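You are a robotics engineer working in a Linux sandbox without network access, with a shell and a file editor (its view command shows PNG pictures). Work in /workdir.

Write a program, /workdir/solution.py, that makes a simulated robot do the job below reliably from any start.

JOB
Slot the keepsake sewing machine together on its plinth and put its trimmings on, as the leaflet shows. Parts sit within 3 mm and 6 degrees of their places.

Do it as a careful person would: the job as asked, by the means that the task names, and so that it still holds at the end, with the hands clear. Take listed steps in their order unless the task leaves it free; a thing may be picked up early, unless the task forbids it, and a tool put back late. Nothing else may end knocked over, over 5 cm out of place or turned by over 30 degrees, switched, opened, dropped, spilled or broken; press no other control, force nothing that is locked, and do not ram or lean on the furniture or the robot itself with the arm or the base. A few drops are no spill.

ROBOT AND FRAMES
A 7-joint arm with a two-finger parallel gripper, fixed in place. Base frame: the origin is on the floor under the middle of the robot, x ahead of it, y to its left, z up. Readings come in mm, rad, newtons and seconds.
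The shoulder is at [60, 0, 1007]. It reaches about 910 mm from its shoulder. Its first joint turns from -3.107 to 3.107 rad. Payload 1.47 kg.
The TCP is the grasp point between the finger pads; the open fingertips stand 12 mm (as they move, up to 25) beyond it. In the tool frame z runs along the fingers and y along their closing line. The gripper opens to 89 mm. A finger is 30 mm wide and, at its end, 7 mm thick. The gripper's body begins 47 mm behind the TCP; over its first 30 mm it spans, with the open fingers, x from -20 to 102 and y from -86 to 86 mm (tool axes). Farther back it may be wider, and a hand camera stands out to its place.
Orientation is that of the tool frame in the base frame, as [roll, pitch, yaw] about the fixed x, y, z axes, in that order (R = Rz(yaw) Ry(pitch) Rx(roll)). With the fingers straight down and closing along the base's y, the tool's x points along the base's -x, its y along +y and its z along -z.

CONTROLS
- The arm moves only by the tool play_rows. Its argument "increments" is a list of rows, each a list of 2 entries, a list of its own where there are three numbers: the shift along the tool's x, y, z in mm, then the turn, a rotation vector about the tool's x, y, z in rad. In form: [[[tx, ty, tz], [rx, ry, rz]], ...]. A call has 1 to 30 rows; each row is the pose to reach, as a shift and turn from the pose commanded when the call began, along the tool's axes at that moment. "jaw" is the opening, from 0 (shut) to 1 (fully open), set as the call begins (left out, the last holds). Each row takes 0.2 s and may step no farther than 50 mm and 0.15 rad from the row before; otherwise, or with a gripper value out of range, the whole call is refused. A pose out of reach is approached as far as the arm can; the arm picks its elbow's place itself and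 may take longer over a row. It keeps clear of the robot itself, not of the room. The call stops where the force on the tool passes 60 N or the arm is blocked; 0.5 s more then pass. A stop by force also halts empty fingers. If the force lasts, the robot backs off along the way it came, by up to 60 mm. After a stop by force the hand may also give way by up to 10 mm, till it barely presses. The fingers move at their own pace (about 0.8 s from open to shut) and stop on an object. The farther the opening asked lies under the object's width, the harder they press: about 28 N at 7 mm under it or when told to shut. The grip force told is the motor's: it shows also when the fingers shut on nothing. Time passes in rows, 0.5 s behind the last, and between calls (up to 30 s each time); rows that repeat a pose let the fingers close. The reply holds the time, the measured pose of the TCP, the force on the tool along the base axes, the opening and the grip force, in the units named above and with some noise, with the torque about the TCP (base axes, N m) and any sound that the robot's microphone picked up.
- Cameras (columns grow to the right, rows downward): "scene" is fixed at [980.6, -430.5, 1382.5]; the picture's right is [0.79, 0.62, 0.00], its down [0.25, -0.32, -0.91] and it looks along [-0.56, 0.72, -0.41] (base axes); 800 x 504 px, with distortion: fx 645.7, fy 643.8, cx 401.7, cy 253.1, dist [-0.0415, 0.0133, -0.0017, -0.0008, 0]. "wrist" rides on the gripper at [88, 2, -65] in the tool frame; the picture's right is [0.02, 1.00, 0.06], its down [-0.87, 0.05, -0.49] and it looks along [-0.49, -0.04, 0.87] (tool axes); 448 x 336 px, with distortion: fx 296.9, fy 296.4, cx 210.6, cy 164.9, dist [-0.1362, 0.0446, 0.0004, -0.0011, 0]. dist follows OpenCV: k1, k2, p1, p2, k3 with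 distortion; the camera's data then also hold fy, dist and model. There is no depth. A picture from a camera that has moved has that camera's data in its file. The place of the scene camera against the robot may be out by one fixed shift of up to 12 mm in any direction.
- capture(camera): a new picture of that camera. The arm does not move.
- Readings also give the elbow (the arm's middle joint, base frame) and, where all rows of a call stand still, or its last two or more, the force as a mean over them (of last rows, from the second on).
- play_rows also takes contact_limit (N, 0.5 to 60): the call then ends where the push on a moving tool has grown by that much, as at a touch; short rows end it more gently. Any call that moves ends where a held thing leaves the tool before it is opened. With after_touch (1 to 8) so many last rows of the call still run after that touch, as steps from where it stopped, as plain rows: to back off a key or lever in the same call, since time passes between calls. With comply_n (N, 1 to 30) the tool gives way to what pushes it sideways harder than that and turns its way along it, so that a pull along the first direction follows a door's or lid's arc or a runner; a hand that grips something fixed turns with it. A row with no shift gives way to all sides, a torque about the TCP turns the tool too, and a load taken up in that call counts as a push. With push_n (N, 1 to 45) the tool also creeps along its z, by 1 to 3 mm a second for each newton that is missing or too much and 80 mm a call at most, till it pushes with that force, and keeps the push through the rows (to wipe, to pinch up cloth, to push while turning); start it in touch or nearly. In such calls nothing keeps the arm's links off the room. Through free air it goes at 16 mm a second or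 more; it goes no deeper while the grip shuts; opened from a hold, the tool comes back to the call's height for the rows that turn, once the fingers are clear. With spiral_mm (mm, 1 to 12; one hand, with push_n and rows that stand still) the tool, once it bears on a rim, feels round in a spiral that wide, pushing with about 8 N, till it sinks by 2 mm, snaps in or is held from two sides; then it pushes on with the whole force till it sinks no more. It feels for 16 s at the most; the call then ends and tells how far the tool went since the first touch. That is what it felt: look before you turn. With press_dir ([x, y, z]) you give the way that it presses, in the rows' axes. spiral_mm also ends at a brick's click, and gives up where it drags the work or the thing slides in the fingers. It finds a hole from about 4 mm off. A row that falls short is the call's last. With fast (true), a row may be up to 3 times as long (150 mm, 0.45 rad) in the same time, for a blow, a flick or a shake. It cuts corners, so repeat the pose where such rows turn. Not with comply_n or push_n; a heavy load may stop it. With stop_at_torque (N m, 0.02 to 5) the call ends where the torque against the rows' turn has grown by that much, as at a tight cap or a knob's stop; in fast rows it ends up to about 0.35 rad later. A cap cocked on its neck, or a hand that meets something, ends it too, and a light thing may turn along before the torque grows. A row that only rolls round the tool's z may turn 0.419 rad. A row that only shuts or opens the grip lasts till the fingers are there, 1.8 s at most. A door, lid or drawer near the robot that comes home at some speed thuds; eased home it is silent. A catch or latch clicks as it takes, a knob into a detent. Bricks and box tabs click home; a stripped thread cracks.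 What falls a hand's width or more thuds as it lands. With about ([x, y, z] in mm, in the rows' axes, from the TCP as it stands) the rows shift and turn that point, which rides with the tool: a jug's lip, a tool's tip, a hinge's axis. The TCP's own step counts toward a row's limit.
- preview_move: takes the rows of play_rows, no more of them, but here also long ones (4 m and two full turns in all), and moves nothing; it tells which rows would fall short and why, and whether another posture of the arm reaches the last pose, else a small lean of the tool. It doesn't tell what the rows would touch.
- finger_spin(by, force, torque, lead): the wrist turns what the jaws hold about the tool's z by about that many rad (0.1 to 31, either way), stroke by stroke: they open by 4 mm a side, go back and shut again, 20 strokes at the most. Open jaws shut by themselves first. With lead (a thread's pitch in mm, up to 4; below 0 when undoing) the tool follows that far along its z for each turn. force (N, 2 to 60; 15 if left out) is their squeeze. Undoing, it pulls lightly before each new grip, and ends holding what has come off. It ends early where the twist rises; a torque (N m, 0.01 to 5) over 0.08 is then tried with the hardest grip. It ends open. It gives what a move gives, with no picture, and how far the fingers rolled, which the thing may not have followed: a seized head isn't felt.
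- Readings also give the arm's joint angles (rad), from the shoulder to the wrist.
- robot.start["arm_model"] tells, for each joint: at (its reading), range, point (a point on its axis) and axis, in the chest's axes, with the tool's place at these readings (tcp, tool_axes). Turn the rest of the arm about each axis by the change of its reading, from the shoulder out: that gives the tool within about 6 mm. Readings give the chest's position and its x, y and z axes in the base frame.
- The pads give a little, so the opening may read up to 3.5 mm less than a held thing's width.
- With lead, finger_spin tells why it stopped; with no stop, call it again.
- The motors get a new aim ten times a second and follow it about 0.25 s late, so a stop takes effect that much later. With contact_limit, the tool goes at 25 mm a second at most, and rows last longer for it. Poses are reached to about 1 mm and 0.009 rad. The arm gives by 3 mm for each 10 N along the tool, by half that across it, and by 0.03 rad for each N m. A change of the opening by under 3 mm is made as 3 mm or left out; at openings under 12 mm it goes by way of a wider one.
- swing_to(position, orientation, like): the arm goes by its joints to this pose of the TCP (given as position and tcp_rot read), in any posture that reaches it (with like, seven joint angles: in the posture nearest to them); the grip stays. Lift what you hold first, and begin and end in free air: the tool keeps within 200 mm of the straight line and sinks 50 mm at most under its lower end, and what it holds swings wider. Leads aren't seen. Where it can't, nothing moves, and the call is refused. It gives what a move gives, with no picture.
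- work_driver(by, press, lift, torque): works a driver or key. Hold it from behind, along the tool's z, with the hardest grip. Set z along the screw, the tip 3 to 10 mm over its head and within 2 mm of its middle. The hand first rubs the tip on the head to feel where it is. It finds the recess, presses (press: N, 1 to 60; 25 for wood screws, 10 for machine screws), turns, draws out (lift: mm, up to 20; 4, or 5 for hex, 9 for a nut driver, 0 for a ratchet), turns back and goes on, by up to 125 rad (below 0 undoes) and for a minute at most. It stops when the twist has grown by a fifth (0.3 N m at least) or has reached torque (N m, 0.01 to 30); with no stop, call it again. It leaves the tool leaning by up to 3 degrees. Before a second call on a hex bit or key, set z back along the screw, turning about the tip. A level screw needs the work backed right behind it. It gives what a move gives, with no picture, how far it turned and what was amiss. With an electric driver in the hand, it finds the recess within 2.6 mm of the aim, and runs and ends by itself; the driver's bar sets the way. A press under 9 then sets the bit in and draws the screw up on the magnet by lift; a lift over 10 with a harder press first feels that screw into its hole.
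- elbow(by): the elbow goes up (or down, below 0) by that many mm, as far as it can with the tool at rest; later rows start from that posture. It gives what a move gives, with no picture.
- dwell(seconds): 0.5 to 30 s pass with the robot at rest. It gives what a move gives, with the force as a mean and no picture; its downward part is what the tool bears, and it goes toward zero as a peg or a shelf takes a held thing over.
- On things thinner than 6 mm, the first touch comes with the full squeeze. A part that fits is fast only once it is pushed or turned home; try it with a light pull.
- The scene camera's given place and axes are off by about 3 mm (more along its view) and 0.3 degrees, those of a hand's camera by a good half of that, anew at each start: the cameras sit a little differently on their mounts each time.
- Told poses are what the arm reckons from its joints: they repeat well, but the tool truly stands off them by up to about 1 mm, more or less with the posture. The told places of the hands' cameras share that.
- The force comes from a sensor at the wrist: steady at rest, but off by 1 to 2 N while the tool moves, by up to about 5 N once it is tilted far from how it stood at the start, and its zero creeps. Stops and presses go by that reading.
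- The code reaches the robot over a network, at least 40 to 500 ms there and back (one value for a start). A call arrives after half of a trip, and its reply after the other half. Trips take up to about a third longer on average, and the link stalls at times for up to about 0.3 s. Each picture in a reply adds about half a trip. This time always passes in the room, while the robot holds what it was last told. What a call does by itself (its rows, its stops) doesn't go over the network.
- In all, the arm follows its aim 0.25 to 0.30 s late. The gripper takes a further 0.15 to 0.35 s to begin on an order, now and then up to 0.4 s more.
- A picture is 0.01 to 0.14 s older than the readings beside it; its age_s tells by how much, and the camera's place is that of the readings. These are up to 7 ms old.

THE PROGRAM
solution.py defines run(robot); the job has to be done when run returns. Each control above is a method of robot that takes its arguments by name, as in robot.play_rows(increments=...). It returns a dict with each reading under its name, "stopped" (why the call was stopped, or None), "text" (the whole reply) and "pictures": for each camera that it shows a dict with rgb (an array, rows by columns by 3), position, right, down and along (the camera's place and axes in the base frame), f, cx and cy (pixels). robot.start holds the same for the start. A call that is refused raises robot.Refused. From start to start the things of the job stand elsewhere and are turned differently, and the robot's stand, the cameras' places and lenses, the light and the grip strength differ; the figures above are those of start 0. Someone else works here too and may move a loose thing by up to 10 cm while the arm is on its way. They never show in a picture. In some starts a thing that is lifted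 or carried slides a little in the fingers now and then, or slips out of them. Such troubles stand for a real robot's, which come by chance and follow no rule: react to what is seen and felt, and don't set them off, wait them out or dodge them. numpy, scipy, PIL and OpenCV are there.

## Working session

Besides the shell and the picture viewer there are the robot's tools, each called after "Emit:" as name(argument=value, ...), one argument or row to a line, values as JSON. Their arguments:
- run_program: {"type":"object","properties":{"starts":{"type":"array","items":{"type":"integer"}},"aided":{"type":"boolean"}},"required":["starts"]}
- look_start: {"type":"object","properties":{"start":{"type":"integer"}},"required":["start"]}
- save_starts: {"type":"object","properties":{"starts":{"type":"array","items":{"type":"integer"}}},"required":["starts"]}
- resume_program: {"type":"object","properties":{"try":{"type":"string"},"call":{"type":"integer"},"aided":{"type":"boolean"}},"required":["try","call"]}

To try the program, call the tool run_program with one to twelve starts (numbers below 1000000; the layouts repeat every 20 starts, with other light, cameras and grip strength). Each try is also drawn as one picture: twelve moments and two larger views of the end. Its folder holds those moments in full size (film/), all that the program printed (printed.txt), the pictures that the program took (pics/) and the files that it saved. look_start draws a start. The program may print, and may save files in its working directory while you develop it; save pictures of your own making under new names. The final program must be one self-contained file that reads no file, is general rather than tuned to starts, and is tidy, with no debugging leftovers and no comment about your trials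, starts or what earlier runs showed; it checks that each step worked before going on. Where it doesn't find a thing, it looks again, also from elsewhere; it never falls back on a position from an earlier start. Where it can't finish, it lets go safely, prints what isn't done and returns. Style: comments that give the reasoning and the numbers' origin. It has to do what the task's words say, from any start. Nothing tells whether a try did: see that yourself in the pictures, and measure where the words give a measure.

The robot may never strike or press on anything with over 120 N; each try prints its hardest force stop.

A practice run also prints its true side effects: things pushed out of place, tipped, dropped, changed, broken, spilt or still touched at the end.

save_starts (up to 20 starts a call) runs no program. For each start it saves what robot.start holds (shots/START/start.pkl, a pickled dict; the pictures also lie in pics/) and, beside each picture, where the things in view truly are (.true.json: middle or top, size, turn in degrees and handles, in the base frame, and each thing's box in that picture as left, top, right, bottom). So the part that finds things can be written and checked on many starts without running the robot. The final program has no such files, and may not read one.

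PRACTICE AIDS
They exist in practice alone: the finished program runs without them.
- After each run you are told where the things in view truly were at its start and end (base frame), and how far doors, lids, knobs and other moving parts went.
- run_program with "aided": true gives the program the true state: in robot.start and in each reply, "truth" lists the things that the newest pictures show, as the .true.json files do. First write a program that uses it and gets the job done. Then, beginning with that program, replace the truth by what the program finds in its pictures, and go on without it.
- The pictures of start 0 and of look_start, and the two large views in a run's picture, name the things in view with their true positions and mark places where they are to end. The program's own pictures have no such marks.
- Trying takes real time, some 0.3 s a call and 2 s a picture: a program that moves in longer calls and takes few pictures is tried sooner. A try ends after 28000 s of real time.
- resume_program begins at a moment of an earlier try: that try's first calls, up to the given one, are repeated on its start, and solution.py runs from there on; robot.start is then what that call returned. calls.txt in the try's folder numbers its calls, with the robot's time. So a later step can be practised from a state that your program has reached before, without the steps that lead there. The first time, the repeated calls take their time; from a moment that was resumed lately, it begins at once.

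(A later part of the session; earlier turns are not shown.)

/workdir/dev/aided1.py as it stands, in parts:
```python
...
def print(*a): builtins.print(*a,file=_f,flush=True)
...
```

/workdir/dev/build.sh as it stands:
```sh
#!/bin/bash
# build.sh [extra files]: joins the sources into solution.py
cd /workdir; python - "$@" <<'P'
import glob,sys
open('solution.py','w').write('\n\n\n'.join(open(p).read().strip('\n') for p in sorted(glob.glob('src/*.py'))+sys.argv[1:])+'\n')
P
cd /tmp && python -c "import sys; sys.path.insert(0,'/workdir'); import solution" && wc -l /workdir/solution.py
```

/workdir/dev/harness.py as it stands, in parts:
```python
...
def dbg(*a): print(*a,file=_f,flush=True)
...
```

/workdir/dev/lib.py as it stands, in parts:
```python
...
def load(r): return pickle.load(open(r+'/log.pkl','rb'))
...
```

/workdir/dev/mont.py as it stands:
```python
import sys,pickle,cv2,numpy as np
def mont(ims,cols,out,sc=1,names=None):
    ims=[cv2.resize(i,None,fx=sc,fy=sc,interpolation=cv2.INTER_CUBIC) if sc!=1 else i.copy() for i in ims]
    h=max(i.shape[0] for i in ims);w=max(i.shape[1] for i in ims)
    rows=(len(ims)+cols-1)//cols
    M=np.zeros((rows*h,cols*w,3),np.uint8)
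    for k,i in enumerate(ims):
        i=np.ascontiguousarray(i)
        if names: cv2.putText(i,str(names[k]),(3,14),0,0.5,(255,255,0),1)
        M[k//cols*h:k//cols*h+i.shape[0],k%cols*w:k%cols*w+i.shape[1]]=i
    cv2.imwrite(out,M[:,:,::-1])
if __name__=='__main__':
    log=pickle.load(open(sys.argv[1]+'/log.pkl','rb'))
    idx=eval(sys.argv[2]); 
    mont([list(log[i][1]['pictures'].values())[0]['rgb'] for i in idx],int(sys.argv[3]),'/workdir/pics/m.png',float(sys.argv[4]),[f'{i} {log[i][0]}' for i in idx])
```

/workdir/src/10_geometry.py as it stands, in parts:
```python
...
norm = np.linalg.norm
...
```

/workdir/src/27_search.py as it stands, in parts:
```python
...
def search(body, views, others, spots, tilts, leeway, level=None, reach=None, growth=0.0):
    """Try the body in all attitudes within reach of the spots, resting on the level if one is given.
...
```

```bash
cd /workdir && python - <<'P'
import re,glob
import numpy as np
rows=[]
for f in sorted(glob.glob('runs/01[5-7]_*/dbg.txt')):
    for l in open(f):
        m=re.search(r'identify (.*?) \[.*?\] ([\d.]+) \[.*?\] (.*)',l)
        if m:
            e=re.search(r'err\[(.*?)\]',m[3]); 
            err=np.linalg.norm([float(x) for x in e[1].split()]) if e else -1
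            rows.append((float(m[2]),m[1],round(err,1),f.split('/')[1]))
rows.sort()
print(len(rows))
print([r for r in rows if .18<r[0]<.42])
P
```

```text
336
[(0.19, 'hand wheel', np.float64(862.4), '016_start42'), (0.19, 'pincushion', np.float64(539.7), '017_start65'), (0.19, 'pincushion', np.float64(551.6), '017_start65'), (0.19, 'thimble', -1, '015_start77'), (0.19, 'thimble', -1, '017_start63'), (0.19, 'thimble', np.float64(241.6), '015_start77'), (0.2, 'hand wheel', np.float64(796.8), '016_start42'), (0.2, 'pincushion', np.float64(308.0), '016_start45'), (0.2, 'pincushion', np.float64(473.2), '017_start65'), (0.2, 'pincushion', np.float64(551.4), '017_start65'), (0.2, 'thimble', np.float64(781.0), '017_start63'), (0.2, 'thimble', np.float64(871.6), '017_start63'), (0.2, 'thimble', np.float64(933.5), '017_start63'), (0.21, 'hand wheel', np.float64(77.0), '016_start45'), (0.21, 'hand wheel', np.float64(790.6), '016_start42'), (0.21, 'hand wheel', np.float64(841.5), '016_start42'), (0.21, 'pincushion', np.float64(412.3), '017_start65'), (0.21, 'pincushion', np.float64(478.9), '017_start65'), (0.21, 'pincushion', np.float64(539.4), '017_start65'), (0.21, 'pincushion', np.float64(549.4), '017_start65'), (0.21, 'thimble', np.float64(931.9), '017_start63'), (0.22, 'hand wheel', np.float64(805.0), '016_start42'), (0.22, 'pincushion', np.float64(473.7), '017_start65'), (0.22, 'side', np.float64(0.8), '017_start65'), (0.22, 'thimble', np.float64(983.1), '017_start63'), (0.23, 'hand wheel', np.float64(782.4), '016_start42'), (0.23, 'hand wheel', np.float64(832.7), '016_start42'), (0.23, 'pincushion', np.float64(418.9), '017_start65'), (0.23, 'pincushion', np.float64(473.5), '017_start65'), (0.23, 'side', np.float64(21.8), '017_start65'), (0.23, 'spool deck', np.float64(92.6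), '016_start43'), (0.23, 'thimble', -1, '015_start77'), (0.23, 'thimble', -1, '017_start63'), (0.23, 'thimble', np.float64(931.4), '017_start63'), (0.23, 'thimble', np.float64(934.9), '017_start63'), (0.24, 'hand wheel', np.float64(786.3), '016_start42'), (0.24, 'side', np.float64(0.8), '016_start51'), (0.24, 'side', np.float64(12.4), '017_start40'), (0.24, 'thimble', -1, '017_start63'), (0.24, 'thimble', np.float64(923.7), '017_start63'), (0.25, 'hand wheel', np.float64(797.0), '016_start42'), (0.25, 'side', np.float64(9.1), '017_start65'), (0.25, 'thimble', -1, '015_start77'), (0.25, 'thimble', -1, '015_start77'), (0.25, 'thimble', -1, '015_start77'), (0.26, 'hand wheel', np.float64(858.8), '016_start42'), (0.26, 'pincushion', np.float64(1.4), '016_start45'), (0.26, 'side', np.float64(22.6), '016_start42'), (0.26, 'thimble', -1, '015_start77'), (0.27, 'hand wheel', np.float64(779.5), '016_start42'), (0.27, 'pincushion', np.float64(1.6), '016_start45'), (0.27, 'side', np.float64(0.9), '016_start51'), (0.27, 'side', np.float64(1.0), '017_start65'), (0.27, 'thimble', np.float64(824.3), '017_start63'), (0.27, 'thimble', np.float64(928.3), '017_start63'), (0.27, 'thimble', np.float64(937.8), '017_start63'), (0.28, 'pincushion', np.float64(428.1), '017_start65'), (0.28, 'thimble', -1, '015_start77'), (0.28, 'thimble', -1, '015_start77'), (0.28, 'thimble', np.float64(830.2), '017_start63'), (0.28, 'thimble', np.float64(923.1), '017_start63'), (0.29, 'thimble', -1, '015_start77'), (0.29, 'thimble', -1, '015_start77'), (0.29, 'thimble', -1, '017_start63'), (0.29, 'thimble', np.float64(77.5), '016_start54'), (0.3, 'hand wheel', np.float64(796.8), '016_start42'), (0.3, 'pincushion', np.float64(428.9), '017_start65'), (0.3, 'side', np.float64(4.4), '017_start65'), (0.3, 'side', np.float64(6.6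), '016_start44'), (0.3, 'spool deck', np.float64(142.0), '016_start43'), (0.31, 'thimble', -1, '015_start77'), (0.31, 'thimble', np.float64(1.0), '017_start65'), (0.32, 'hand wheel', np.float64(797.3), '016_start42'), (0.32, 'spool deck', np.float64(140.9), '016_start43'), (0.32, 'thimble', -1, '015_start77'), (0.32, 'thimble', -1, '015_start77'), (0.32, 'thimble', -1, '015_start77'), (0.34, 'side', np.float64(0.5), '016_start44'), (0.34, 'side', np.float64(0.5), '017_start40'), (0.34, 'side', np.float64(1.2), '016_start51'), (0.34, 'spool deck', np.float64(153.5), '016_start43'), (0.34, 'yellow spool', np.float64(0.7), '017_start64'), (0.35, 'hand wheel', np.float64(798.6), '016_start42'), (0.35, 'side', np.float64(0.5), '016_start44'), (0.35, 'thimble', np.float64(2.2), '017_start59'), (0.36, 'purple spool', np.float64(0.2), '016_start47'), (0.36, 'purple spool', np.float64(0.2), '017_start62'), (0.37, 'pincushion', np.float64(0.8), '017_start62'), (0.37, 'side', np.float64(1.2), '017_start65'), (0.37, 'side', np.float64(1.8), '016_start44'), (0.37, 'spool deck', np.float64(144.8), '016_start43'), (0.37, 'thimble', np.float64(0.9), '016_start51'), (0.38, 'thimble', np.float64(0.4), '017_start65'), (0.38, 'thimble', np.float64(0.5), '017_start64'), (0.38, 'thimble', np.float64(1.5), '016_start54'), (0.39, 'hand wheel', np.float64(779.1), '016_start42'), (0.39, 'head plate', np.float64(1.6), '017_start65'), (0.39, 'purple spool', np.float64(0.6), '016_start47'), (0.39, 'thimble', np.float64(0.6), '017_start64'), (0.39, 'thimble', np.float64(0.6), '017_start64'), (0.39, 'thimble', np.float64(0.8), '017_start64'), (0.39, 'thimble', np.float64(0.9), '017_start64'), (0.39, 'yellow spool', np.float64(0.2), '016_start47'), (0.4, 'side', np.float64(0.3), '016_start44'), (0.4,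 'thimble', np.float64(0.7), '017_start55'), (0.4, 'thimble', np.float64(0.9), '017_start64'), (0.4, 'thimble', np.float64(1.0), '017_start64'), (0.4, 'thimble', np.float64(1.1), '016_start47'), (0.4, 'thimble', np.float64(1.3), '017_start64'), (0.41, 'side', np.float64(0.7), '016_start47'), (0.41, 'side', np.float64(0.8), '017_start55'), (0.41, 'thimble', np.float64(0.8), '016_start54'), (0.41, 'thimble', np.float64(0.9), '017_start64'), (0.41, 'thimble', np.float64(1.0), '017_start64'), (0.41, 'thimble', np.float64(1.1), '016_start51'), (0.41, 'thimble', np.float64(1.6), '017_start40'), (0.41, 'yellow spool', np.float64(0.7), '016_start53')]
```

```bash
cd /workdir/dev && python - <<'P'
import pickle,json,numpy as np
from mont import mont
ims=[pickle.load(open(f'../shots/{i}/start.pkl','rb'))['pictures']['scene']['rgb'] for i in (0,3,5,8,12,17)]
mont(ims,2,'/workdir/pics/m.png',0.8,[0,3,5,8,12,17])
for i in range(20):
    T=[t for c in('scene','wrist') for t in (lambda j: j if isinstance(j,list) else j.get('things',j))(json.load(open(f'../shots/{i}/pics/000_{c}.true.json')))]
    L=[t for t in T if 'keepsake' in t['name'] and 'leaflet' in t['name']]
    if not L: print(i,'no leaflet'); continue
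    L=L[0]; a=np.radians(L['yaw']); R=np.array([[np.cos(a),np.sin(a)],[-np.sin(a),np.cos(a)]])
    f=lambda p:(R@(np.array(p[:2])-L['centre'][:2])+[0,L['size'][1]/2]).round().astype(int).tolist()
    print(i,'shoulder',f([60,0]),'plinth',[f(t['centre']) for t in T if 'plinth' in t['name']][:1],'stand',[f(t['centre']) for t in T if 'parts stand' in t['name']][:1])
P
```

```text
0 no leaflet
1 shoulder [-55, -643] plinth [[-40, -122]] stand [[-223, -160]]
2 shoulder [-62, -637] plinth [[24, -125]] stand [[-208, -159]]
3 shoulder [-90, -673] plinth [[-1, -141]] stand [[-237, -157]]
4 no leaflet
5 shoulder [-65, -703] plinth [[-5, -148]] stand [[-200, -169]]
6 no leaflet
7 no leaflet
8 no leaflet
9 shoulder [92, -588] plinth [[-62, -104]] stand [[-229, -170]]
10 shoulder [55, -665] plinth [[58, -137]] stand [[-199, -158]]
11 shoulder [34, -583] plinth [[47, -83]] stand [[-171, -125]]
12 shoulder [22, -575] plinth [[41, -159]] stand [[-209, -161]]
13 shoulder [-13, -575] plinth [[106, -176]] stand [[-194, -173]]
14 shoulder [-85, -671] plinth [[70, -131]] stand []
15 no leaflet
16 shoulder [-124, -730] plinth [[10, -97]] stand [[-211, -111]]
17 shoulder [164, -697] plinth [[158, -88]] stand [[-97, -150]]
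18 no leaflet
19 no leaflet
```

View /workdir/pics/m.png

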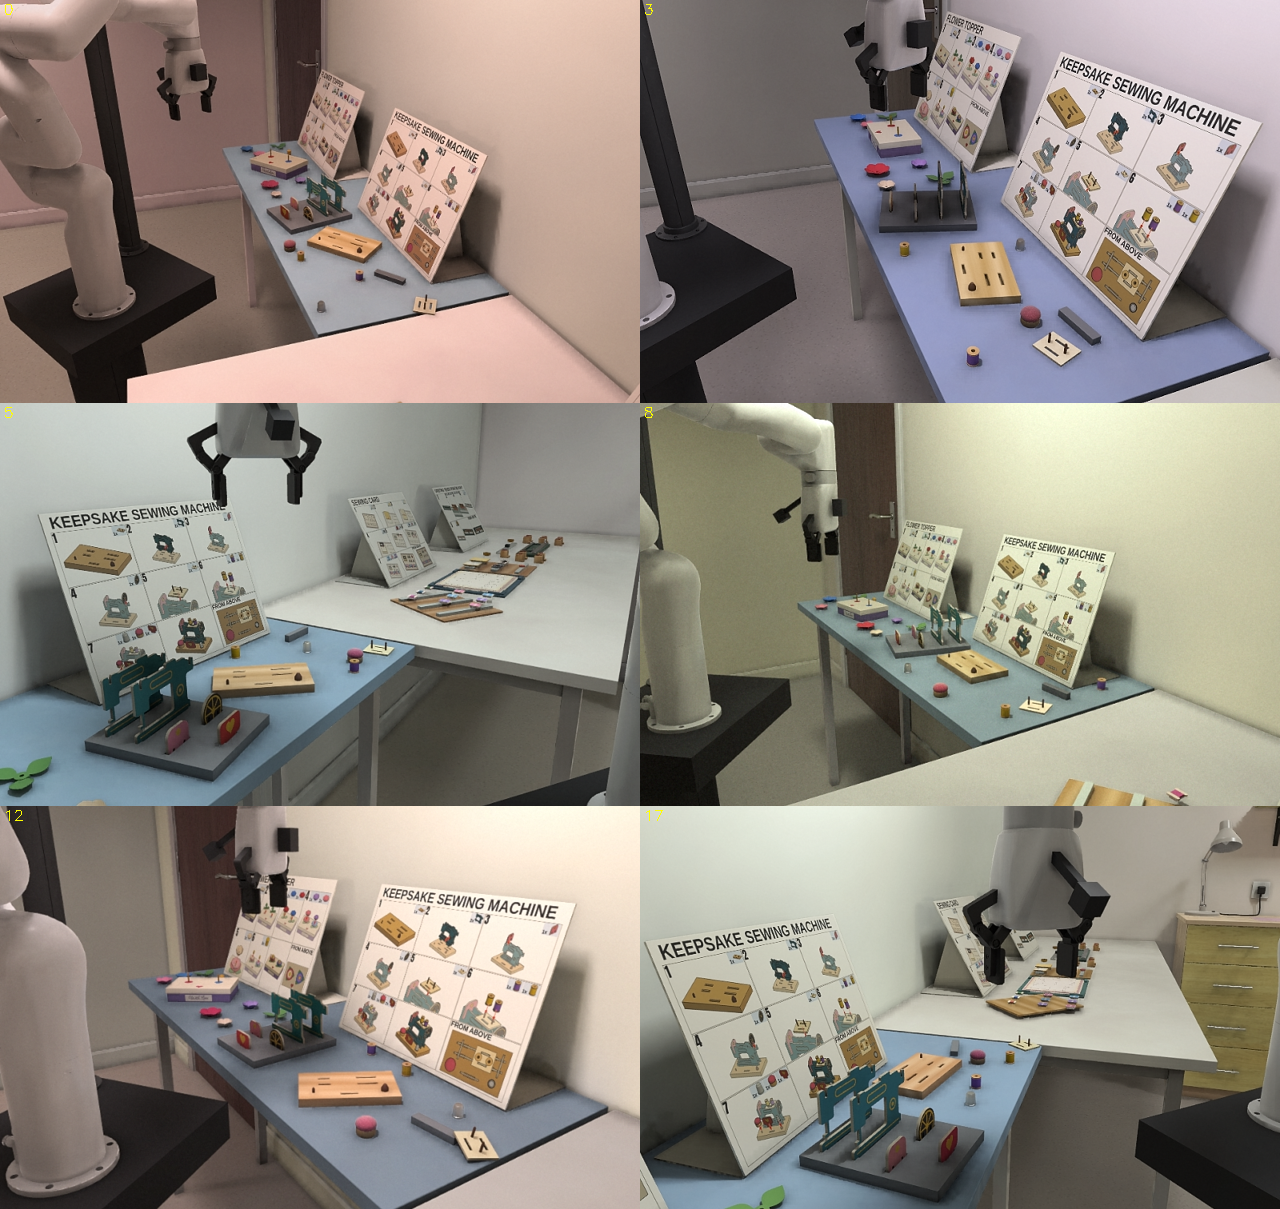

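```bash
cd /workdir; python - <<'P'
import re,glob,numpy as np
for f in sorted(glob.glob('runs/01[4-7]_*/dbg.txt')):
    cur='survey'; out=[]
    for l in open(f):
        if l.startswith('=='): cur=l[3:l.index(' t=')]
        m=re.search(r'TRUTH moved (.*?) \[(.*?)\]',l)
        if m:
            d=np.linalg.norm([float(x) for x in m[2].split()])
            if d>15: out.append(f'{m[1][:14]} {d:.0f} ({cur})')
    print(f.split('/')[1],out[:5])
P
ls runs/017_start55
```

```text
014_start46 []
014_start48 []
014_start49 ['keepsake leafl 28 (side)']
014_start52 []
014_start56 []
014_start58 []
015_start48 []
015_start49 []
015_start60 []
015_start61 []
015_start70 []
015_start77 []
016_start42 []
016_start43 []
016_start44 []
016_start45 []
016_start47 []
016_start51 []
016_start53 ['silver thimble 99 (side)']
016_start54 []
017_start40 []
017_start55 []
017_start57 []
017_start59 []
017_start62 []
017_start63 ['grey rest 188 (thimble)', 'grey rest 26 (thimble)', 'grey rest 20 (thimble)', 'grey rest 161 (thimble)', 'grey rest 76 (thimble)']
017_start64 []
017_start65 ['pink head plat 61 (side)', 'hand wheel 95 (side)', 'heart sign 79 (side)', 'grey parts sta 78 (side)', 'small cream pe 40 (side)']
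calls.txt
dbg.txt
events.pkl
film
film.png
log.pkl
pics
printed.txt
solution.py
```

```bash
cd /workdir && for r in runs/01[4-7]_*; do echo "$(basename $r): $(grep SETBACK $r/dbg.txt | grep -v 'TEST DROP\|fell short' | sed 's/  SETBACK //' | cut -c1-42 | uniq -c | head -4 | tr -s ' ' | tr '\n' ';')"; done; cat dev/p5.py
```

```text
014_start46: 
014_start48:  1 the side does not sit right; 2 no grip reaches the purple spool; 1 the purple spool is nowhere to be seen; 1 no grip reaches the purple spool;
014_start49:  1 stopped in row 17: the arm was blocked (ha; 1 stopped in row 13: the force on the tool p; 1 stopped in row 12: the force on the tool p; 1 stopped in row 14: the force on the tool p;
014_start52: 
014_start56:  1 stopped in row 4: the held thing left the ;
014_start58:  1 the spool deck is not where it was;
015_start48:  1 stopped in row 11: the held thing left the;
015_start49:  1 the spool deck is not where it was;
015_start60: 
015_start61: 
015_start70: 
015_start77:  7 no grip reaches the thimble; 1 the thimble could not be put in its place;
016_start42:  1 the hand wheel is not where it was; 2 no grip reaches the hand wheel; 1 the hand wheel is nowhere to be seen; 3 no grip reaches the hand wheel;
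016_start43:  3 no grip reaches the spool deck; 1 the spool deck could not be put in its pla;
016_start44:  6 the fingers missed the side; 1 the side could not be put in its place;
016_start45:  1 stopped in row 7: the held thing left the ; 1 the hand wheel is nowhere to be seen; 1 stopped in row 7: the held thing left the ; 1 the heart sign could not be put in its pla;
016_start47:  2 the fingers met something beside the yello; 1 the purple spool is not where it was; 7 no grip reaches the pincushion; 1 the pincushion could not be put in its pla;
016_start51:  7 the heart sign is not where it was; 1 the heart sign could not be put in its pla;
016_start53:  1 stopped in row 4: the held thing left the ;
016_start54:  1 the fingers missed the purple spool;
017_start40:  11 no grip reaches the heart sign; 1 the heart sign could not be put in its pla;
017_start55: 
017_start57:  1 stopped in row 15: the arm was blocked (ar;
017_start59: 
017_start62: 
017_start63:  1 stopped in row 5: the held thing left the ; 2 the thimble is not where it was; 1 the fingers missed the thimble; 1 the thimble is nowhere to be seen;
017_start64:  1 stopped in row 4: the held thing left the ; 1 the purple spool is not where it was; 11 no grip reaches the thimble; 1 the thimble could not be put in its place;
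017_start65:  1 stopped in row 4: the held thing left the ; 1 stopped in row 5: the held thing left the ; 1 the head plate is not where it was; 1 the pincushion is nowhere to be seen;
from lib import *
for a in sys.argv[1:]:
    r,e,i=a.split(':'); job,b,V,ev,log=restore(r,int(e)); p=b.parts[int(i)]; P=Planner(b,p); t0=time.time(); n=P.nudge(); B=inv(b.plinth.pose)
    print(a,apply(B,p.middle),n and (apply(B@n[0],(0,0,24)),B[:3,:3]@n[1],lean_of(n[0])),'%.0fs'%(time.time()-t0))
```

```bash
cd /workdir && python - <<'P'
import re
p='src/27_search.py'; s=open(p).read(); s=re.sub(r'\n{4,}','\n\n\n',s); open(p,'w').write(s)
P
python -m pyflakes --version 2>&1 | head -1; dev/build.sh dev/harness.py
```

```text
python3.13: No module named pyflakes
1916 /workdir/solution.py
```

Emit:
run_program(
  starts=[97,83,84,85,80,88,86,98,96,90,89,81],
  aided=true,
)

```text
start 97: the program ran to its end; ended at 625 s after 346 calls; force stops 0; side effects: none; picture: runs/018_start97/film.png
truly, at the start (base frame, mm): slotted plinth middle [463.0, 457.0, 753.0], turned 131.0 degrees; machine side middle [293.0, 627.0, 793.0], turned -48.0 degrees; machine side middle [257.0, 594.0, 793.0], turned -48.0 degrees; pink head plate middle [185.0, 596.0, 764.0], turned 132.0 degrees; hand wheel middle [241.0, 534.0, 767.0], turned 132.0 degrees; heart sign middle [175.0, 530.0, 764.0], turned 132.0 degrees; spool deck middle [536.0, 185.0, 750.0], turned -168.0 degrees; yellow miniature spool middle [463.0, 265.0, 750.0], turned 103.0 degrees; purple miniature spool middle [382.0, 383.0, 750.0], turned -136.0 degrees; pink pincushion middle [489.0, 323.0, 752.0], turned -99.0 degrees; silver thimble middle [325.0, 422.0, 750.0], turned -141.0 degrees; grey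 rest middle [574.0, 334.0, 745.0], turned -28.0 degrees
truly, at the end (base frame, mm): slotted plinth middle [465.0, 458.0, 753.0], turned 130.0 degrees; machine side middle [459.0, 462.0, 793.0], turned 130.0 degrees; machine side middle [442.0, 447.0, 793.0], turned 130.0 degrees; pink head plate middle [484.0, 415.0, 832.0], turned 40.0 degrees; hand wheel middle [413.0, 499.0, 825.0], turned -140.0 degrees; heart sign middle [491.0, 480.0, 764.0], turned -49.0 degrees; spool deck middle [441.0, 466.0, 846.0], turned 130.0 degrees; yellow miniature spool middle [451.0, 455.0, 850.0], turned 73.0 degrees; purple miniature spool middle [432.0, 477.0, 850.0], turned -164.0 degrees; pink pincushion middle [525.0, 432.0, 768.0], turned 17.0 degrees; silver thimble middle [448.0, 521.0, 765.0], turned 118.0 degrees; grey rest middle [574.0, 334.0, 745.0], turned -28.0 degrees

start 83: the program ran to its end; ended at 595 s after 339 calls; force stops 0; side effects: none; picture: runs/018_start83/film.png
truly, at the start (base frame, mm): slotted plinth middle [417.0, 404.0, 745.0], turned -48.0 degrees; machine side middle [268.0, 558.0, 782.0], turned -49.0 degrees; machine side middle [233.0, 528.0, 782.0], turned -49.0 degrees; pink head plate middle [165.0, 532.0, 755.0], turned 131.0 degrees; hand wheel middle [217.0, 471.0, 758.0], turned 131.0 degrees; heart sign middle [154.0, 469.0, 755.0], turned 131.0 degrees; spool deck middle [594.0, 320.0, 742.0], turned -14.0 degrees; yellow miniature spool middle [273.0, 374.0, 742.0], turned -171.0 degrees; purple miniature spool middle [516.0, 230.0, 742.0], turned -110.0 degrees; pink pincushion middle [537.0, 347.0, 744.0], turned 125.0 degrees; silver thimble middle [425.0, 514.0, 741.0], turned 48.0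 degrees; grey parts stand middle [209.0, 516.0, 739.0], turned -49.0 degrees; keepsake leaflet middle [534.0, 589.0, 884.0], turned -32.0 degrees; grey rest middle [599.0, 378.0, 738.0], turned -25.0 degrees; small cream petal ring middle [65.0, 551.0, 739.0], turned 37.0 degrees
truly, at the end (base frame, mm): slotted plinth middle [416.0, 406.0, 745.0], turned -48.0 degrees; machine side middle [422.0, 403.0, 782.0], turned -48.0 degrees; machine side middle [439.0, 418.0, 782.0], turned -48.0 degrees; pink head plate middle [397.0, 447.0, 820.0], turned -138.0 degrees; hand wheel middle [468.0, 369.0, 813.0], turned 43.0 degrees; heart sign middle [393.0, 385.0, 755.0], turned 132.0 degrees; spool deck middle [440.0, 400.0, 833.0], turned -48.0 degrees; yellow miniature spool middle [430.0, 411.0, 836.0], turned -122.0 degrees; purple miniature spool middle [449.0, 391.0, 836.0], turned -90.0 degrees; pink pincushion middle [359.0, 430.0, 759.0], turned 37.0 degrees; silver thimble middle [435.0, 348.0, 756.0], turned 137.0 degrees; grey parts stand middle [209.0, 516.0, 739.0], turned -49.0 degrees; keepsake leaflet middle [534.0, 589.0, 884.0], turned -32.0 degrees; grey rest middle [599.0, 378.0, 738.0], turned -25.0 degrees; small cream petal ring middle [65.0, 551.0, 739.0], turned 37.0 degrees

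start 84: the program ran to its end; ended at 631 s after 349 calls; force stops 0; side effects: none; picture: runs/018_start84/film.png
truly, at the start (base frame, mm): slotted plinth middle [397.0, 411.0, 745.0], turned 135.0 degrees; machine side middle [177.0, 572.0, 783.0], turned -7.0 degrees; machine side middle [171.0, 525.0, 783.0], turned -7.0 degrees; pink head plate middle [118.0, 482.0, 755.0], turned 173.0 degrees; hand wheel middle [198.0, 472.0, 758.0], turned 173.0 degrees; heart sign middle [153.0, 428.0, 756.0], turned 173.0 degrees; spool deck middle [393.0, 199.0, 742.0], turned -39.0 degrees; yellow miniature spool middle [416.0, 290.0, 742.0], turned -35.0 degrees; purple miniature spool middle [248.0, 282.0, 742.0], turned -45.0 degrees; pink pincushion middle [292.0, 339.0, 744.0], turned -157.0 degrees; silver thimble middle [326.0, 284.0, 742.0], turned 57.0 degrees; keepsake leaflet middle [483.0, 555.0, 865.0], turned -34.0 degrees; grey rest middle [581.0, 338.0, 738.0], turned 12.0 degrees; grey parts stand middle [161.0, 500.0, 739.0], turned -7.0 degrees
truly, at the end (base frame, mm): slotted plinth middle [397.0, 411.0, 745.0], turned 135.0 degrees; machine side middle [391.0, 414.0, 783.0], turned 135.0 degrees; machine side middle [375.0, 398.0, 783.0], turned 135.0 degrees; pink head plate middle [418.0, 371.0, 821.0], turned 45.0 degrees; hand wheel middle [344.0, 446.0, 814.0], turned 45.0 degrees; heart sign middle [420.0, 433.0, 756.0], turned -45.0 degrees; spool deck middle [373.0, 416.0, 834.0], turned -45.0 degrees; yellow miniature spool middle [383.0, 407.0, 838.0], turned 21.0 degrees; purple miniature spool middle [364.0, 427.0, 838.0], turned -24.0 degrees; pink pincushion middle [455.0, 390.0, 759.0], turned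 79.0 degrees; silver thimble middle [376.0, 470.0, 757.0], turned 146.0 degrees; keepsake leaflet middle [483.0, 555.0, 865.0], turned -34.0 degrees; grey rest middle [581.0, 338.0, 738.0], turned 12.0 degrees; grey parts stand middle [161.0, 500.0, 739.0], turned -7.0 degrees

start 85: the program ran to its end; ended at 1090 s after 609 calls; force stops 0; side effects: none; picture: runs/018_start85/film.png
truly, at the start (base frame, mm): slotted plinth middle [554.0, 261.0, 762.0], turned -103.0 degrees; machine side middle [482.0, 458.0, 799.0], turned -43.0 degrees; machine side middle [450.0, 424.0, 799.0], turned -43.0 degrees; pink head plate middle [382.0, 421.0, 772.0], turned 137.0 degrees; hand wheel middle [440.0, 366.0, 775.0], turned 137.0 degrees; heart sign middle [378.0, 357.0, 772.0], turned 137.0 degrees; spool deck middle [618.0, 9.0, 759.0], turned 43.0 degrees; yellow miniature spool middle [690.0, 271.0, 759.0], turned 173.0 degrees; purple miniature spool middle [543.0, 98.0, 759.0], turned 22.0 degrees; pink pincushion middle [585.0, 76.0, 761.0], turned -36.0 degrees; silver thimble middle [668.0, 137.0, 758.0], turned -168.0 degrees
truly, at the end (base frame, mm): slotted plinth middle [551.0, 257.0, 762.0], turned -101.0 degrees; machine side middle [552.0, 250.0, 799.0], turned -101.0 degrees; machine side middle [574.0, 246.0, 799.0], turned -101.0 degrees; pink head plate middle [314.0, 453.0, 750.0], turned 89.0 degrees; hand wheel middle [441.0, 367.0, 775.0], turned 137.0 degrees; heart sign middle [378.0, 357.0, 772.0], turned 137.0 degrees; spool deck middle [618.0, 9.0, 759.0], turned 43.0 degrees; yellow miniature spool middle [690.0, 271.0, 759.0], turned 173.0 degrees; purple miniature spool middle [543.0, 98.0,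 759.0], turned 22.0 degrees; pink pincushion middle [585.0, 76.0, 761.0], turned -36.0 degrees; silver thimble middle [668.0, 137.0, 758.0], turned -168.0 degrees
Looking again: stopped in row 4: the held thing left the tool; the commanded pose is now the measured one.
Looking again: stopped in row 21: the held thing left the tool; the commanded pose is now the measured one.
Looking again: the fingers cannot get at the head plate.
Looking again: the fingers cannot get at the head plate.
Looking again: the fingers missed the head plate.
Stopped: the head plate could not be put in its place.  Not done: head plate, hand wheel, spool deck, yellow spool, purple spool, thimble, pincushion, heart sign.

start 80: the program ran to its end; ended at 572 s after 358 calls; force stops 0; side effects: none; picture: runs/018_start80/film.png
truly, at the start (base frame, mm): slotted plinth middle [313.0, 520.0, 751.0], turned 5.0 degrees; machine side middle [161.0, 671.0, 791.0], turned -22.0 degrees; machine side middle [143.0, 626.0, 791.0], turned -22.0 degrees; pink head plate middle [78.0, 596.0, 762.0], turned 158.0 degrees; hand wheel middle [156.0, 565.0, 765.0], turned 158.0 degrees; heart sign middle [99.0, 532.0, 762.0], turned 158.0 degrees; spool deck middle [600.0, 414.0, 748.0], turned 112.0 degrees; yellow miniature spool middle [269.0, 399.0, 748.0], turned 158.0 degrees; purple miniature spool middle [431.0, 415.0, 748.0], turned -68.0 degrees; pink pincushion middle [214.0, 422.0, 751.0], turned -109.0 degrees; silver thimble middle [435.0, 269.0, 748.0], turned -50.0 degrees; grey rest middle [485.0, 459.0, 744.0], turned 4.0 degrees; keepsake leaflet middle [429.0, 677.0, 886.0], turned -33.0 degrees
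truly, at the end (base frame, mm): slotted plinth middle [314.0, 520.0, 751.0], turned 5.0 degrees; machine side middle [320.0, 523.0, 791.0], turned 6.0 degrees; machine side middle [318.0, 546.0, 791.0], turned 6.0 degrees; pink head plate middle [268.0, 529.0, 830.0], turned 96.0 degrees; hand wheel middle [377.0, 540.0, 823.0], turned 95.0 degrees; heart sign middle [317.0, 487.0, 762.0], turned -174.0 degrees; spool deck middle [333.0, 536.0, 844.0], turned -175.0 degrees; yellow miniature spool middle [319.0, 535.0, 848.0], turned 180.0 degrees; purple miniature spool middle [347.0, 538.0, 848.0], turned -36.0 degrees; pink pincushion middle [257.0, 487.0, 766.0], turned -111.0 degrees; silver thimble middle [374.0, 499.0, 763.0], turned 44.0 degrees; grey rest middle [485.0, 459.0, 744.0], turned 4.0 degrees; keepsake leaflet middle [429.0, 677.0, 886.0], turned -33.0 degrees

start 88: the program ran to its end; ended at 742 s after 376 calls; force stops 0; side effects: none; picture: runs/018_start88/film.png
truly, at the start (base frame, mm): slotted plinth middle [552.0, 349.0, 749.0], turned -53.0 degrees; machine side middle [484.0, 532.0, 789.0], turned -65.0 degrees; machine side middle [440.0, 511.0, 789.0], turned -65.0 degrees; pink head plate middle [371.0, 535.0, 760.0], turned 115.0 degrees; hand wheel middle [407.0, 458.0, 763.0], turned 115.0 degrees; heart sign middle [343.0, 473.0, 761.0], turned 115.0 degrees; spool deck middle [704.0, 150.0, 746.0], turned 159.0 degrees; yellow miniature spool middle [648.0, 105.0, 746.0], turned -46.0 degrees; purple miniature spool middle [842.0, 262.0, 746.0], turned 131.0 degrees; pink pincushion middle [509.0, 186.0, 749.0], turned 8.0 degrees; silver thimble middle [409.0, 309.0, 746.0], turned 2.0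 degrees; small cream petal ring middle [250.0, 576.0, 744.0], turned 18.0 degrees; large red petal ring middle [197.0, 642.0, 744.0], turned -28.0 degrees; grey parts stand middle [412.0, 506.0, 743.0], turned -65.0 degrees
truly, at the end (base frame, mm): slotted plinth middle [555.0, 343.0, 749.0], turned -53.0 degrees; machine side middle [560.0, 338.0, 789.0], turned -53.0 degrees; machine side middle [579.0, 353.0, 789.0], turned -53.0 degrees; pink head plate middle [538.0, 387.0, 829.0], turned -143.0 degrees; hand wheel middle [605.0, 299.0, 822.0], turned 37.0 degrees; heart sign middle [528.0, 323.0, 761.0], turned -53.0 degrees; spool deck middle [579.0, 334.0, 843.0], turned 127.0 degrees; yellow miniature spool middle [571.0, 345.0, 846.0], turned -1.0 degrees; purple miniature spool middle [588.0, 321.0, 846.0], turned -168.0 degrees; pink pincushion middle [497.0, 374.0, 764.0], turned -13.0 degrees; silver thimble middle [569.0, 279.0, 762.0], turned 97.0 degrees; small cream petal ring middle [250.0, 576.0, 744.0], turned 18.0 degrees; large red petal ring middle [197.0, 642.0, 744.0], turned -28.0 degrees; grey parts stand middle [412.0, 506.0, 743.0], turned -65.0 degrees

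start 86: the program ran to its end; ended at 588 s after 386 calls; force stops 0; side effects: none; picture: runs/018_start86/film.png
truly, at the start (base frame, mm): slotted plinth middle [487.0, 507.0, 761.0], turned -53.0 degrees; machine side middle [375.0, 675.0, 800.0], turned -31.0 degrees; machine side middle [350.0, 633.0, 800.0], turned -31.0 degrees; pink head plate middle [281.0, 614.0, 771.0], turned 149.0 degrees; hand wheel middle [353.0, 572.0, 774.0], turned 149.0 degrees; heart sign middle [291.0, 548.0, 772.0], turned 149.0 degrees; spool deck middle [432.0, 340.0, 758.0], turned 34.0 degrees; yellow miniature spool middle [538.0, 408.0, 758.0], turned 25.0 degrees; purple miniature spool middle [524.0, 304.0, 758.0], turned -47.0 degrees; pink pincushion middle [384.0, 396.0, 760.0], turned -38.0 degrees; silver thimble middle [596.0, 254.0, 757.0], turned -94.0 degrees; grey rest middle [618.0, 345.0, 755.0], turned -61.0 degrees; keepsake leaflet middle [623.0, 593.0, 892.0], turned -49.0 degrees; grey parts stand middle [330.0, 613.0, 755.0], turned -31.0 degrees
truly, at the end (base frame, mm): slotted plinth middle [488.0, 507.0, 761.0], turned -52.0 degrees; machine side middle [494.0, 503.0, 800.0], turned -52.0 degrees; machine side middle [513.0, 517.0, 800.0], turned -52.0 degrees; pink head plate middle [472.0, 550.0, 839.0], turned -142.0 degrees; hand wheel middle [539.0, 464.0, 832.0], turned -142.0 degrees; heart sign middle [462.0, 487.0, 772.0], turned 128.0 degrees; spool deck middle [513.0, 498.0, 853.0], turned -52.0 degrees; yellow miniature spool middle [504.0, 510.0, 857.0], turned 28.0 degrees; purple miniature spool middle [522.0, 486.0, 857.0], turned -47.0 degrees; pink pincushion middle [431.0, 537.0, 775.0],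 turned -77.0 degrees; silver thimble middle [503.0, 445.0, 773.0], turned -160.0 degrees; grey rest middle [618.0, 345.0, 755.0], turned -61.0 degrees; keepsake leaflet middle [623.0, 593.0, 892.0], turned -49.0 degrees; grey parts stand middle [330.0, 613.0, 755.0], turned -31.0 degrees

start 98: the program ran to its end; ended at 582 s after 343 calls; force stops 0; side effects: none; picture: runs/018_start98/film.png
truly, at the start (base frame, mm): slotted plinth middle [262.0, 580.0, 762.0], turned -126.0 degrees; machine side middle [131.0, 726.0, 801.0], turned -29.0 degrees; machine side middle [108.0, 684.0, 801.0], turned -29.0 degrees; pink head plate middle [40.0, 664.0, 773.0], turned 151.0 degrees; hand wheel middle [112.0, 623.0, 776.0], turned 151.0 degrees; heart sign middle [51.0, 598.0, 773.0], turned 151.0 degrees; spool deck middle [409.0, 381.0, 759.0], turned -35.0 degrees; yellow miniature spool middle [309.0, 482.0, 759.0], turned -9.0 degrees; purple miniature spool middle [430.0, 469.0, 759.0], turned 152.0 degrees; pink pincushion middle [340.0, 398.0, 761.0], turned 159.0 degrees; silver thimble middle [425.0, 573.0, 759.0], turned -93.0 degrees; grey parts stand middle [88.0, 664.0, 756.0], turned -29.0 degrees
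truly, at the end (base frame, mm): slotted plinth middle [263.0, 582.0, 762.0], turned -125.0 degrees; machine side middle [260.0, 575.0, 801.0], turned -125.0 degrees; machine side middle [279.0, 562.0, 801.0], turned -125.0 degrees; pink head plate middle [299.0, 610.0, 840.0], turned 145.0 degrees; hand wheel middle [237.0, 521.0, 833.0], turned 145.0 degrees; heart sign middle [236.0, 600.0, 773.0], turned 55.0 degrees; spool deck middle [261.0, 557.0, 854.0], turned 55.0 degrees; yellow miniature spool middle [270.0, 569.0, 857.0], turned -21.0 degrees; purple miniature spool middle [253.0, 545.0, 857.0], turned 110.0 degrees; pink pincushion middle [274.0, 645.0, 777.0], turned 150.0 degrees; silver thimble middle [208.0, 550.0, 774.0], turned -165.0 degrees; grey parts stand middle [88.0, 664.0, 756.0], turned -29.0 degrees

start 96: the program ran to its end; ended at 614 s after 377 calls; force stops 0; side effects: none; picture: runs/018_start96/film.png
truly, at the start (base frame, mm): slotted plinth middle [583.0, 380.0, 763.0], turned -53.0 degrees; machine side middle [464.0, 567.0, 801.0], turned -43.0 degrees; machine side middle [432.0, 533.0, 801.0], turned -43.0 degrees; pink head plate middle [422.0, 475.0, 773.0], turned 137.0 degrees; hand wheel middle [364.0, 529.0, 776.0], turned 137.0 degrees; heart sign middle [360.0, 465.0, 774.0], turned 137.0 degrees; spool deck middle [529.0, 230.0, 760.0], turned 63.0 degrees; yellow miniature spool middle [429.0, 390.0, 760.0], turned -141.0 degrees; purple miniature spool middle [575.0, 188.0, 760.0], turned -63.0 degrees; pink pincushion middle [618.0, 170.0, 762.0], turned -40.0 degrees; silver thimble middle [750.0, 217.0, 760.0], turned -111.0 degrees
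truly, at the end (base frame, mm): slotted plinth middle [581.0, 381.0, 763.0], turned -53.0 degrees; machine side middle [587.0, 377.0, 801.0], turned -53.0 degrees; machine side middle [605.0, 390.0, 801.0], turned -53.0 degrees; pink head plate middle [566.0, 423.0, 839.0], turned -143.0 degrees; hand wheel middle [630.0, 339.0, 832.0], turned -143.0 degrees; heart sign middle [556.0, 362.0, 774.0], turned 127.0 degrees; spool deck middle [604.0, 372.0, 852.0], turned 127.0 degrees; yellow miniature spool middle [596.0, 383.0, 855.0], turned -140.0 degrees; purple miniature spool middle [613.0, 361.0, 855.0], turned -79.0 degrees; pink pincushion middle [527.0, 410.0, 777.0], turned -145.0 degrees; silver thimble middle [595.0, 321.0, 775.0], turned -134.0 degrees
Looking again: the pincushion is not where it was.

start 90: the program ran to its end; ended at 637 s after 377 calls; force stops 0; side effects: none; picture: runs/018_start90/film.png
truly, at the start (base frame, mm): slotted plinth middle [500.0, 293.0, 755.0], turned -28.0 degrees; machine side middle [404.0, 534.0, 794.0], turned -54.0 degrees; machine side middle [365.0, 505.0, 794.0], turned -54.0 degrees; pink head plate middle [294.0, 514.0, 765.0], turned 126.0 degrees; hand wheel middle [344.0, 447.0, 768.0], turned 126.0 degrees; heart sign middle [278.0, 450.0, 766.0], turned 126.0 degrees; spool deck middle [348.0, 308.0, 752.0], turned -13.0 degrees; yellow miniature spool middle [735.0, 231.0, 752.0], turned 77.0 degrees; purple miniature spool middle [400.0, 209.0, 752.0], turned -101.0 degrees; pink pincushion middle [557.0, 362.0, 754.0], turned 144.0 degrees; silver thimble middle [510.0, 187.0, 751.0], turned 124.0 degrees; grey rest middle [596.0, 161.0, 747.0], turned -4.0 degrees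; ribbed parts board middle [763.0, -219.0, 748.0], turned -1.0 degrees
truly, at the end (base frame, mm): slotted plinth middle [500.0, 295.0, 755.0], turned -29.0 degrees; machine side middle [507.0, 293.0, 794.0], turned -29.0 degrees; machine side middle [518.0, 314.0, 794.0], turned -29.0 degrees; pink head plate middle [467.0, 328.0, 833.0], turned 61.0 degrees; hand wheel middle [563.0, 275.0, 827.0], turned 61.0 degrees; heart sign middle [484.0, 266.0, 766.0], turned 151.0 degrees; spool deck middle [525.0, 296.0, 847.0], turned -29.0 degrees; yellow miniature spool middle [512.0, 303.0, 851.0], turned 32.0 degrees; purple miniature spool middle [538.0, 289.0, 851.0], turned -123.0 degrees; pink pincushion middle [435.0, 299.0, 770.0], turned -111.0 degrees; silver thimble middle [538.0, 243.0, 767.0], turned -161.0 degrees; grey rest middle [596.0, 161.0, 747.0], turned -4.0 degrees; ribbed parts board middle [763.0, -219.0, 748.0], turned -1.0 degrees

start 89: the program ran to its end; ended at 624 s after 352 calls; force stops 0; side effects: none; picture: runs/018_start89/film.png
truly, at the start (base frame, mm): slotted plinth middle [168.0, 496.0, 746.0], turned -124.0 degrees; machine side middle [22.0, 591.0, 785.0], turned -19.0 degrees; machine side middle [7.0, 545.0, 785.0], turned -19.0 degrees; pink head plate middle [-57.0, 513.0, 757.0], turned 161.0 degrees; hand wheel middle [22.0, 486.0, 760.0], turned 161.0 degrees; heart sign middle [-33.0, 451.0, 757.0], turned 161.0 degrees; spool deck middle [381.0, 310.0, 743.0], turned 26.0 degrees; yellow miniature spool middle [354.0, 378.0, 743.0], turned -135.0 degrees; purple miniature spool middle [107.0, 346.0, 743.0], turned -9.0 degrees; pink pincushion middle [269.0, 453.0, 745.0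], turned -131.0 degrees; silver thimble middle [279.0, 351.0, 743.0], turned 173.0 degrees; grey parts stand middle [-9.0, 522.0, 740.0], turned -19.0 degrees; small cream petal ring middle [-166.0, 567.0, 741.0], turned 38.0 degrees; leaf spray middle [-92.0, 675.0, 738.0], turned -31.0 degrees
truly, at the end (base frame, mm): slotted plinth middle [167.0, 498.0, 746.0], turned -123.0 degrees; machine side middle [165.0, 492.0, 785.0], turned -123.0 degrees; machine side middle [184.0, 479.0, 785.0], turned -123.0 degrees; pink head plate middle [202.0, 528.0, 824.0], turned 147.0 degrees; hand wheel middle [143.0, 437.0, 817.0], turned 147.0 degrees; heart sign middle [139.0, 516.0, 757.0], turned -124.0 degrees; spool deck middle [166.0, 473.0, 838.0], turned 57.0 degrees; yellow miniature spool middle [175.0, 486.0, 842.0], turned -177.0 degrees; purple miniature spool middle [159.0, 461.0, 842.0], turned -73.0 degrees; pink pincushion middle [176.0, 562.0, 761.0], turned -119.0 degrees; silver thimble middle [113.0, 464.0, 758.0], turned 101.0 degrees; grey parts stand middle [-9.0, 522.0, 740.0], turned -19.0 degrees; small cream petal ring middle [-166.0, 567.0, 741.0], turned 38.0 degrees; leaf spray middle [-92.0, 675.0, 738.0], turned -31.0 degrees

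start 81: the program ran to its end; ended at 584 s after 347 calls; force stops 0; side effects: none; picture: runs/018_start81/film.png
truly, at the start (base frame, mm): slotted plinth middle [426.0, 371.0, 748.0], turned -42.0 degrees; machine side middle [314.0, 526.0, 786.0], turned -34.0 degrees; machine side middle [287.0, 487.0, 786.0], turned -34.0 degrees; pink head plate middle [286.0, 426.0, 758.0], turned 146.0 degrees; hand wheel middle [218.0, 472.0, 761.0], turned 146.0 degrees; heart sign middle [224.0, 406.0, 759.0], turned 146.0 degrees; spool deck middle [656.0, 235.0, 757.0], turned -26.0 degrees; yellow miniature spool middle [404.0, 229.0, 745.0], turned -107.0 degrees; purple miniature spool middle [421.0, 477.0, 745.0], turned -79.0 degrees; pink pincushion middle [519.0, 183.0, 747.0], turned -90.0 degrees; silver thimble middle [563.0, 234.0, 744.0], turned -11.0 degrees; grey parts stand middle [266.0, 468.0, 742.0], turned -34.0 degrees; small cream petal ring middle [124.0, 536.0, 742.0], turned 26.0 degrees; large red petal ring middle [62.0, 594.0, 742.0], turned -20.0 degrees; leaf spray middle [219.0, 626.0, 740.0], turned -43.0 degrees
truly, at the end (base frame, mm): slotted plinth middle [424.0, 370.0, 748.0], turned -42.0 degrees; machine side middle [431.0, 367.0, 786.0], turned -42.0 degrees; machine side middle [446.0, 384.0, 786.0], turned -42.0 degrees; pink head plate middle [401.0, 409.0, 825.0], turned -132.0 degrees; hand wheel middle [481.0, 337.0, 819.0], turned -132.0 degrees; heart sign middle [403.0, 346.0, 759.0], turned 138.0 degrees; spool deck middle [449.0, 366.0, 839.0], turned 139.0 degrees; yellow miniature spool middle [438.0, 375.0, 843.0], turned -153.0 degrees; purple miniature spool middle [460.0,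 356.0, 843.0], turned -138.0 degrees; pink pincushion middle [364.0, 389.0, 762.0], turned 141.0 degrees; silver thimble middle [449.0, 311.0, 760.0], turned 69.0 degrees; grey parts stand middle [266.0, 468.0, 742.0], turned -34.0 degrees; small cream petal ring middle [124.0, 536.0, 742.0], turned 26.0 degrees; large red petal ring middle [62.0, 594.0, 742.0], turned -20.0 degrees; leaf spray middle [219.0, 626.0, 740.0], turned -43.0 degrees
```

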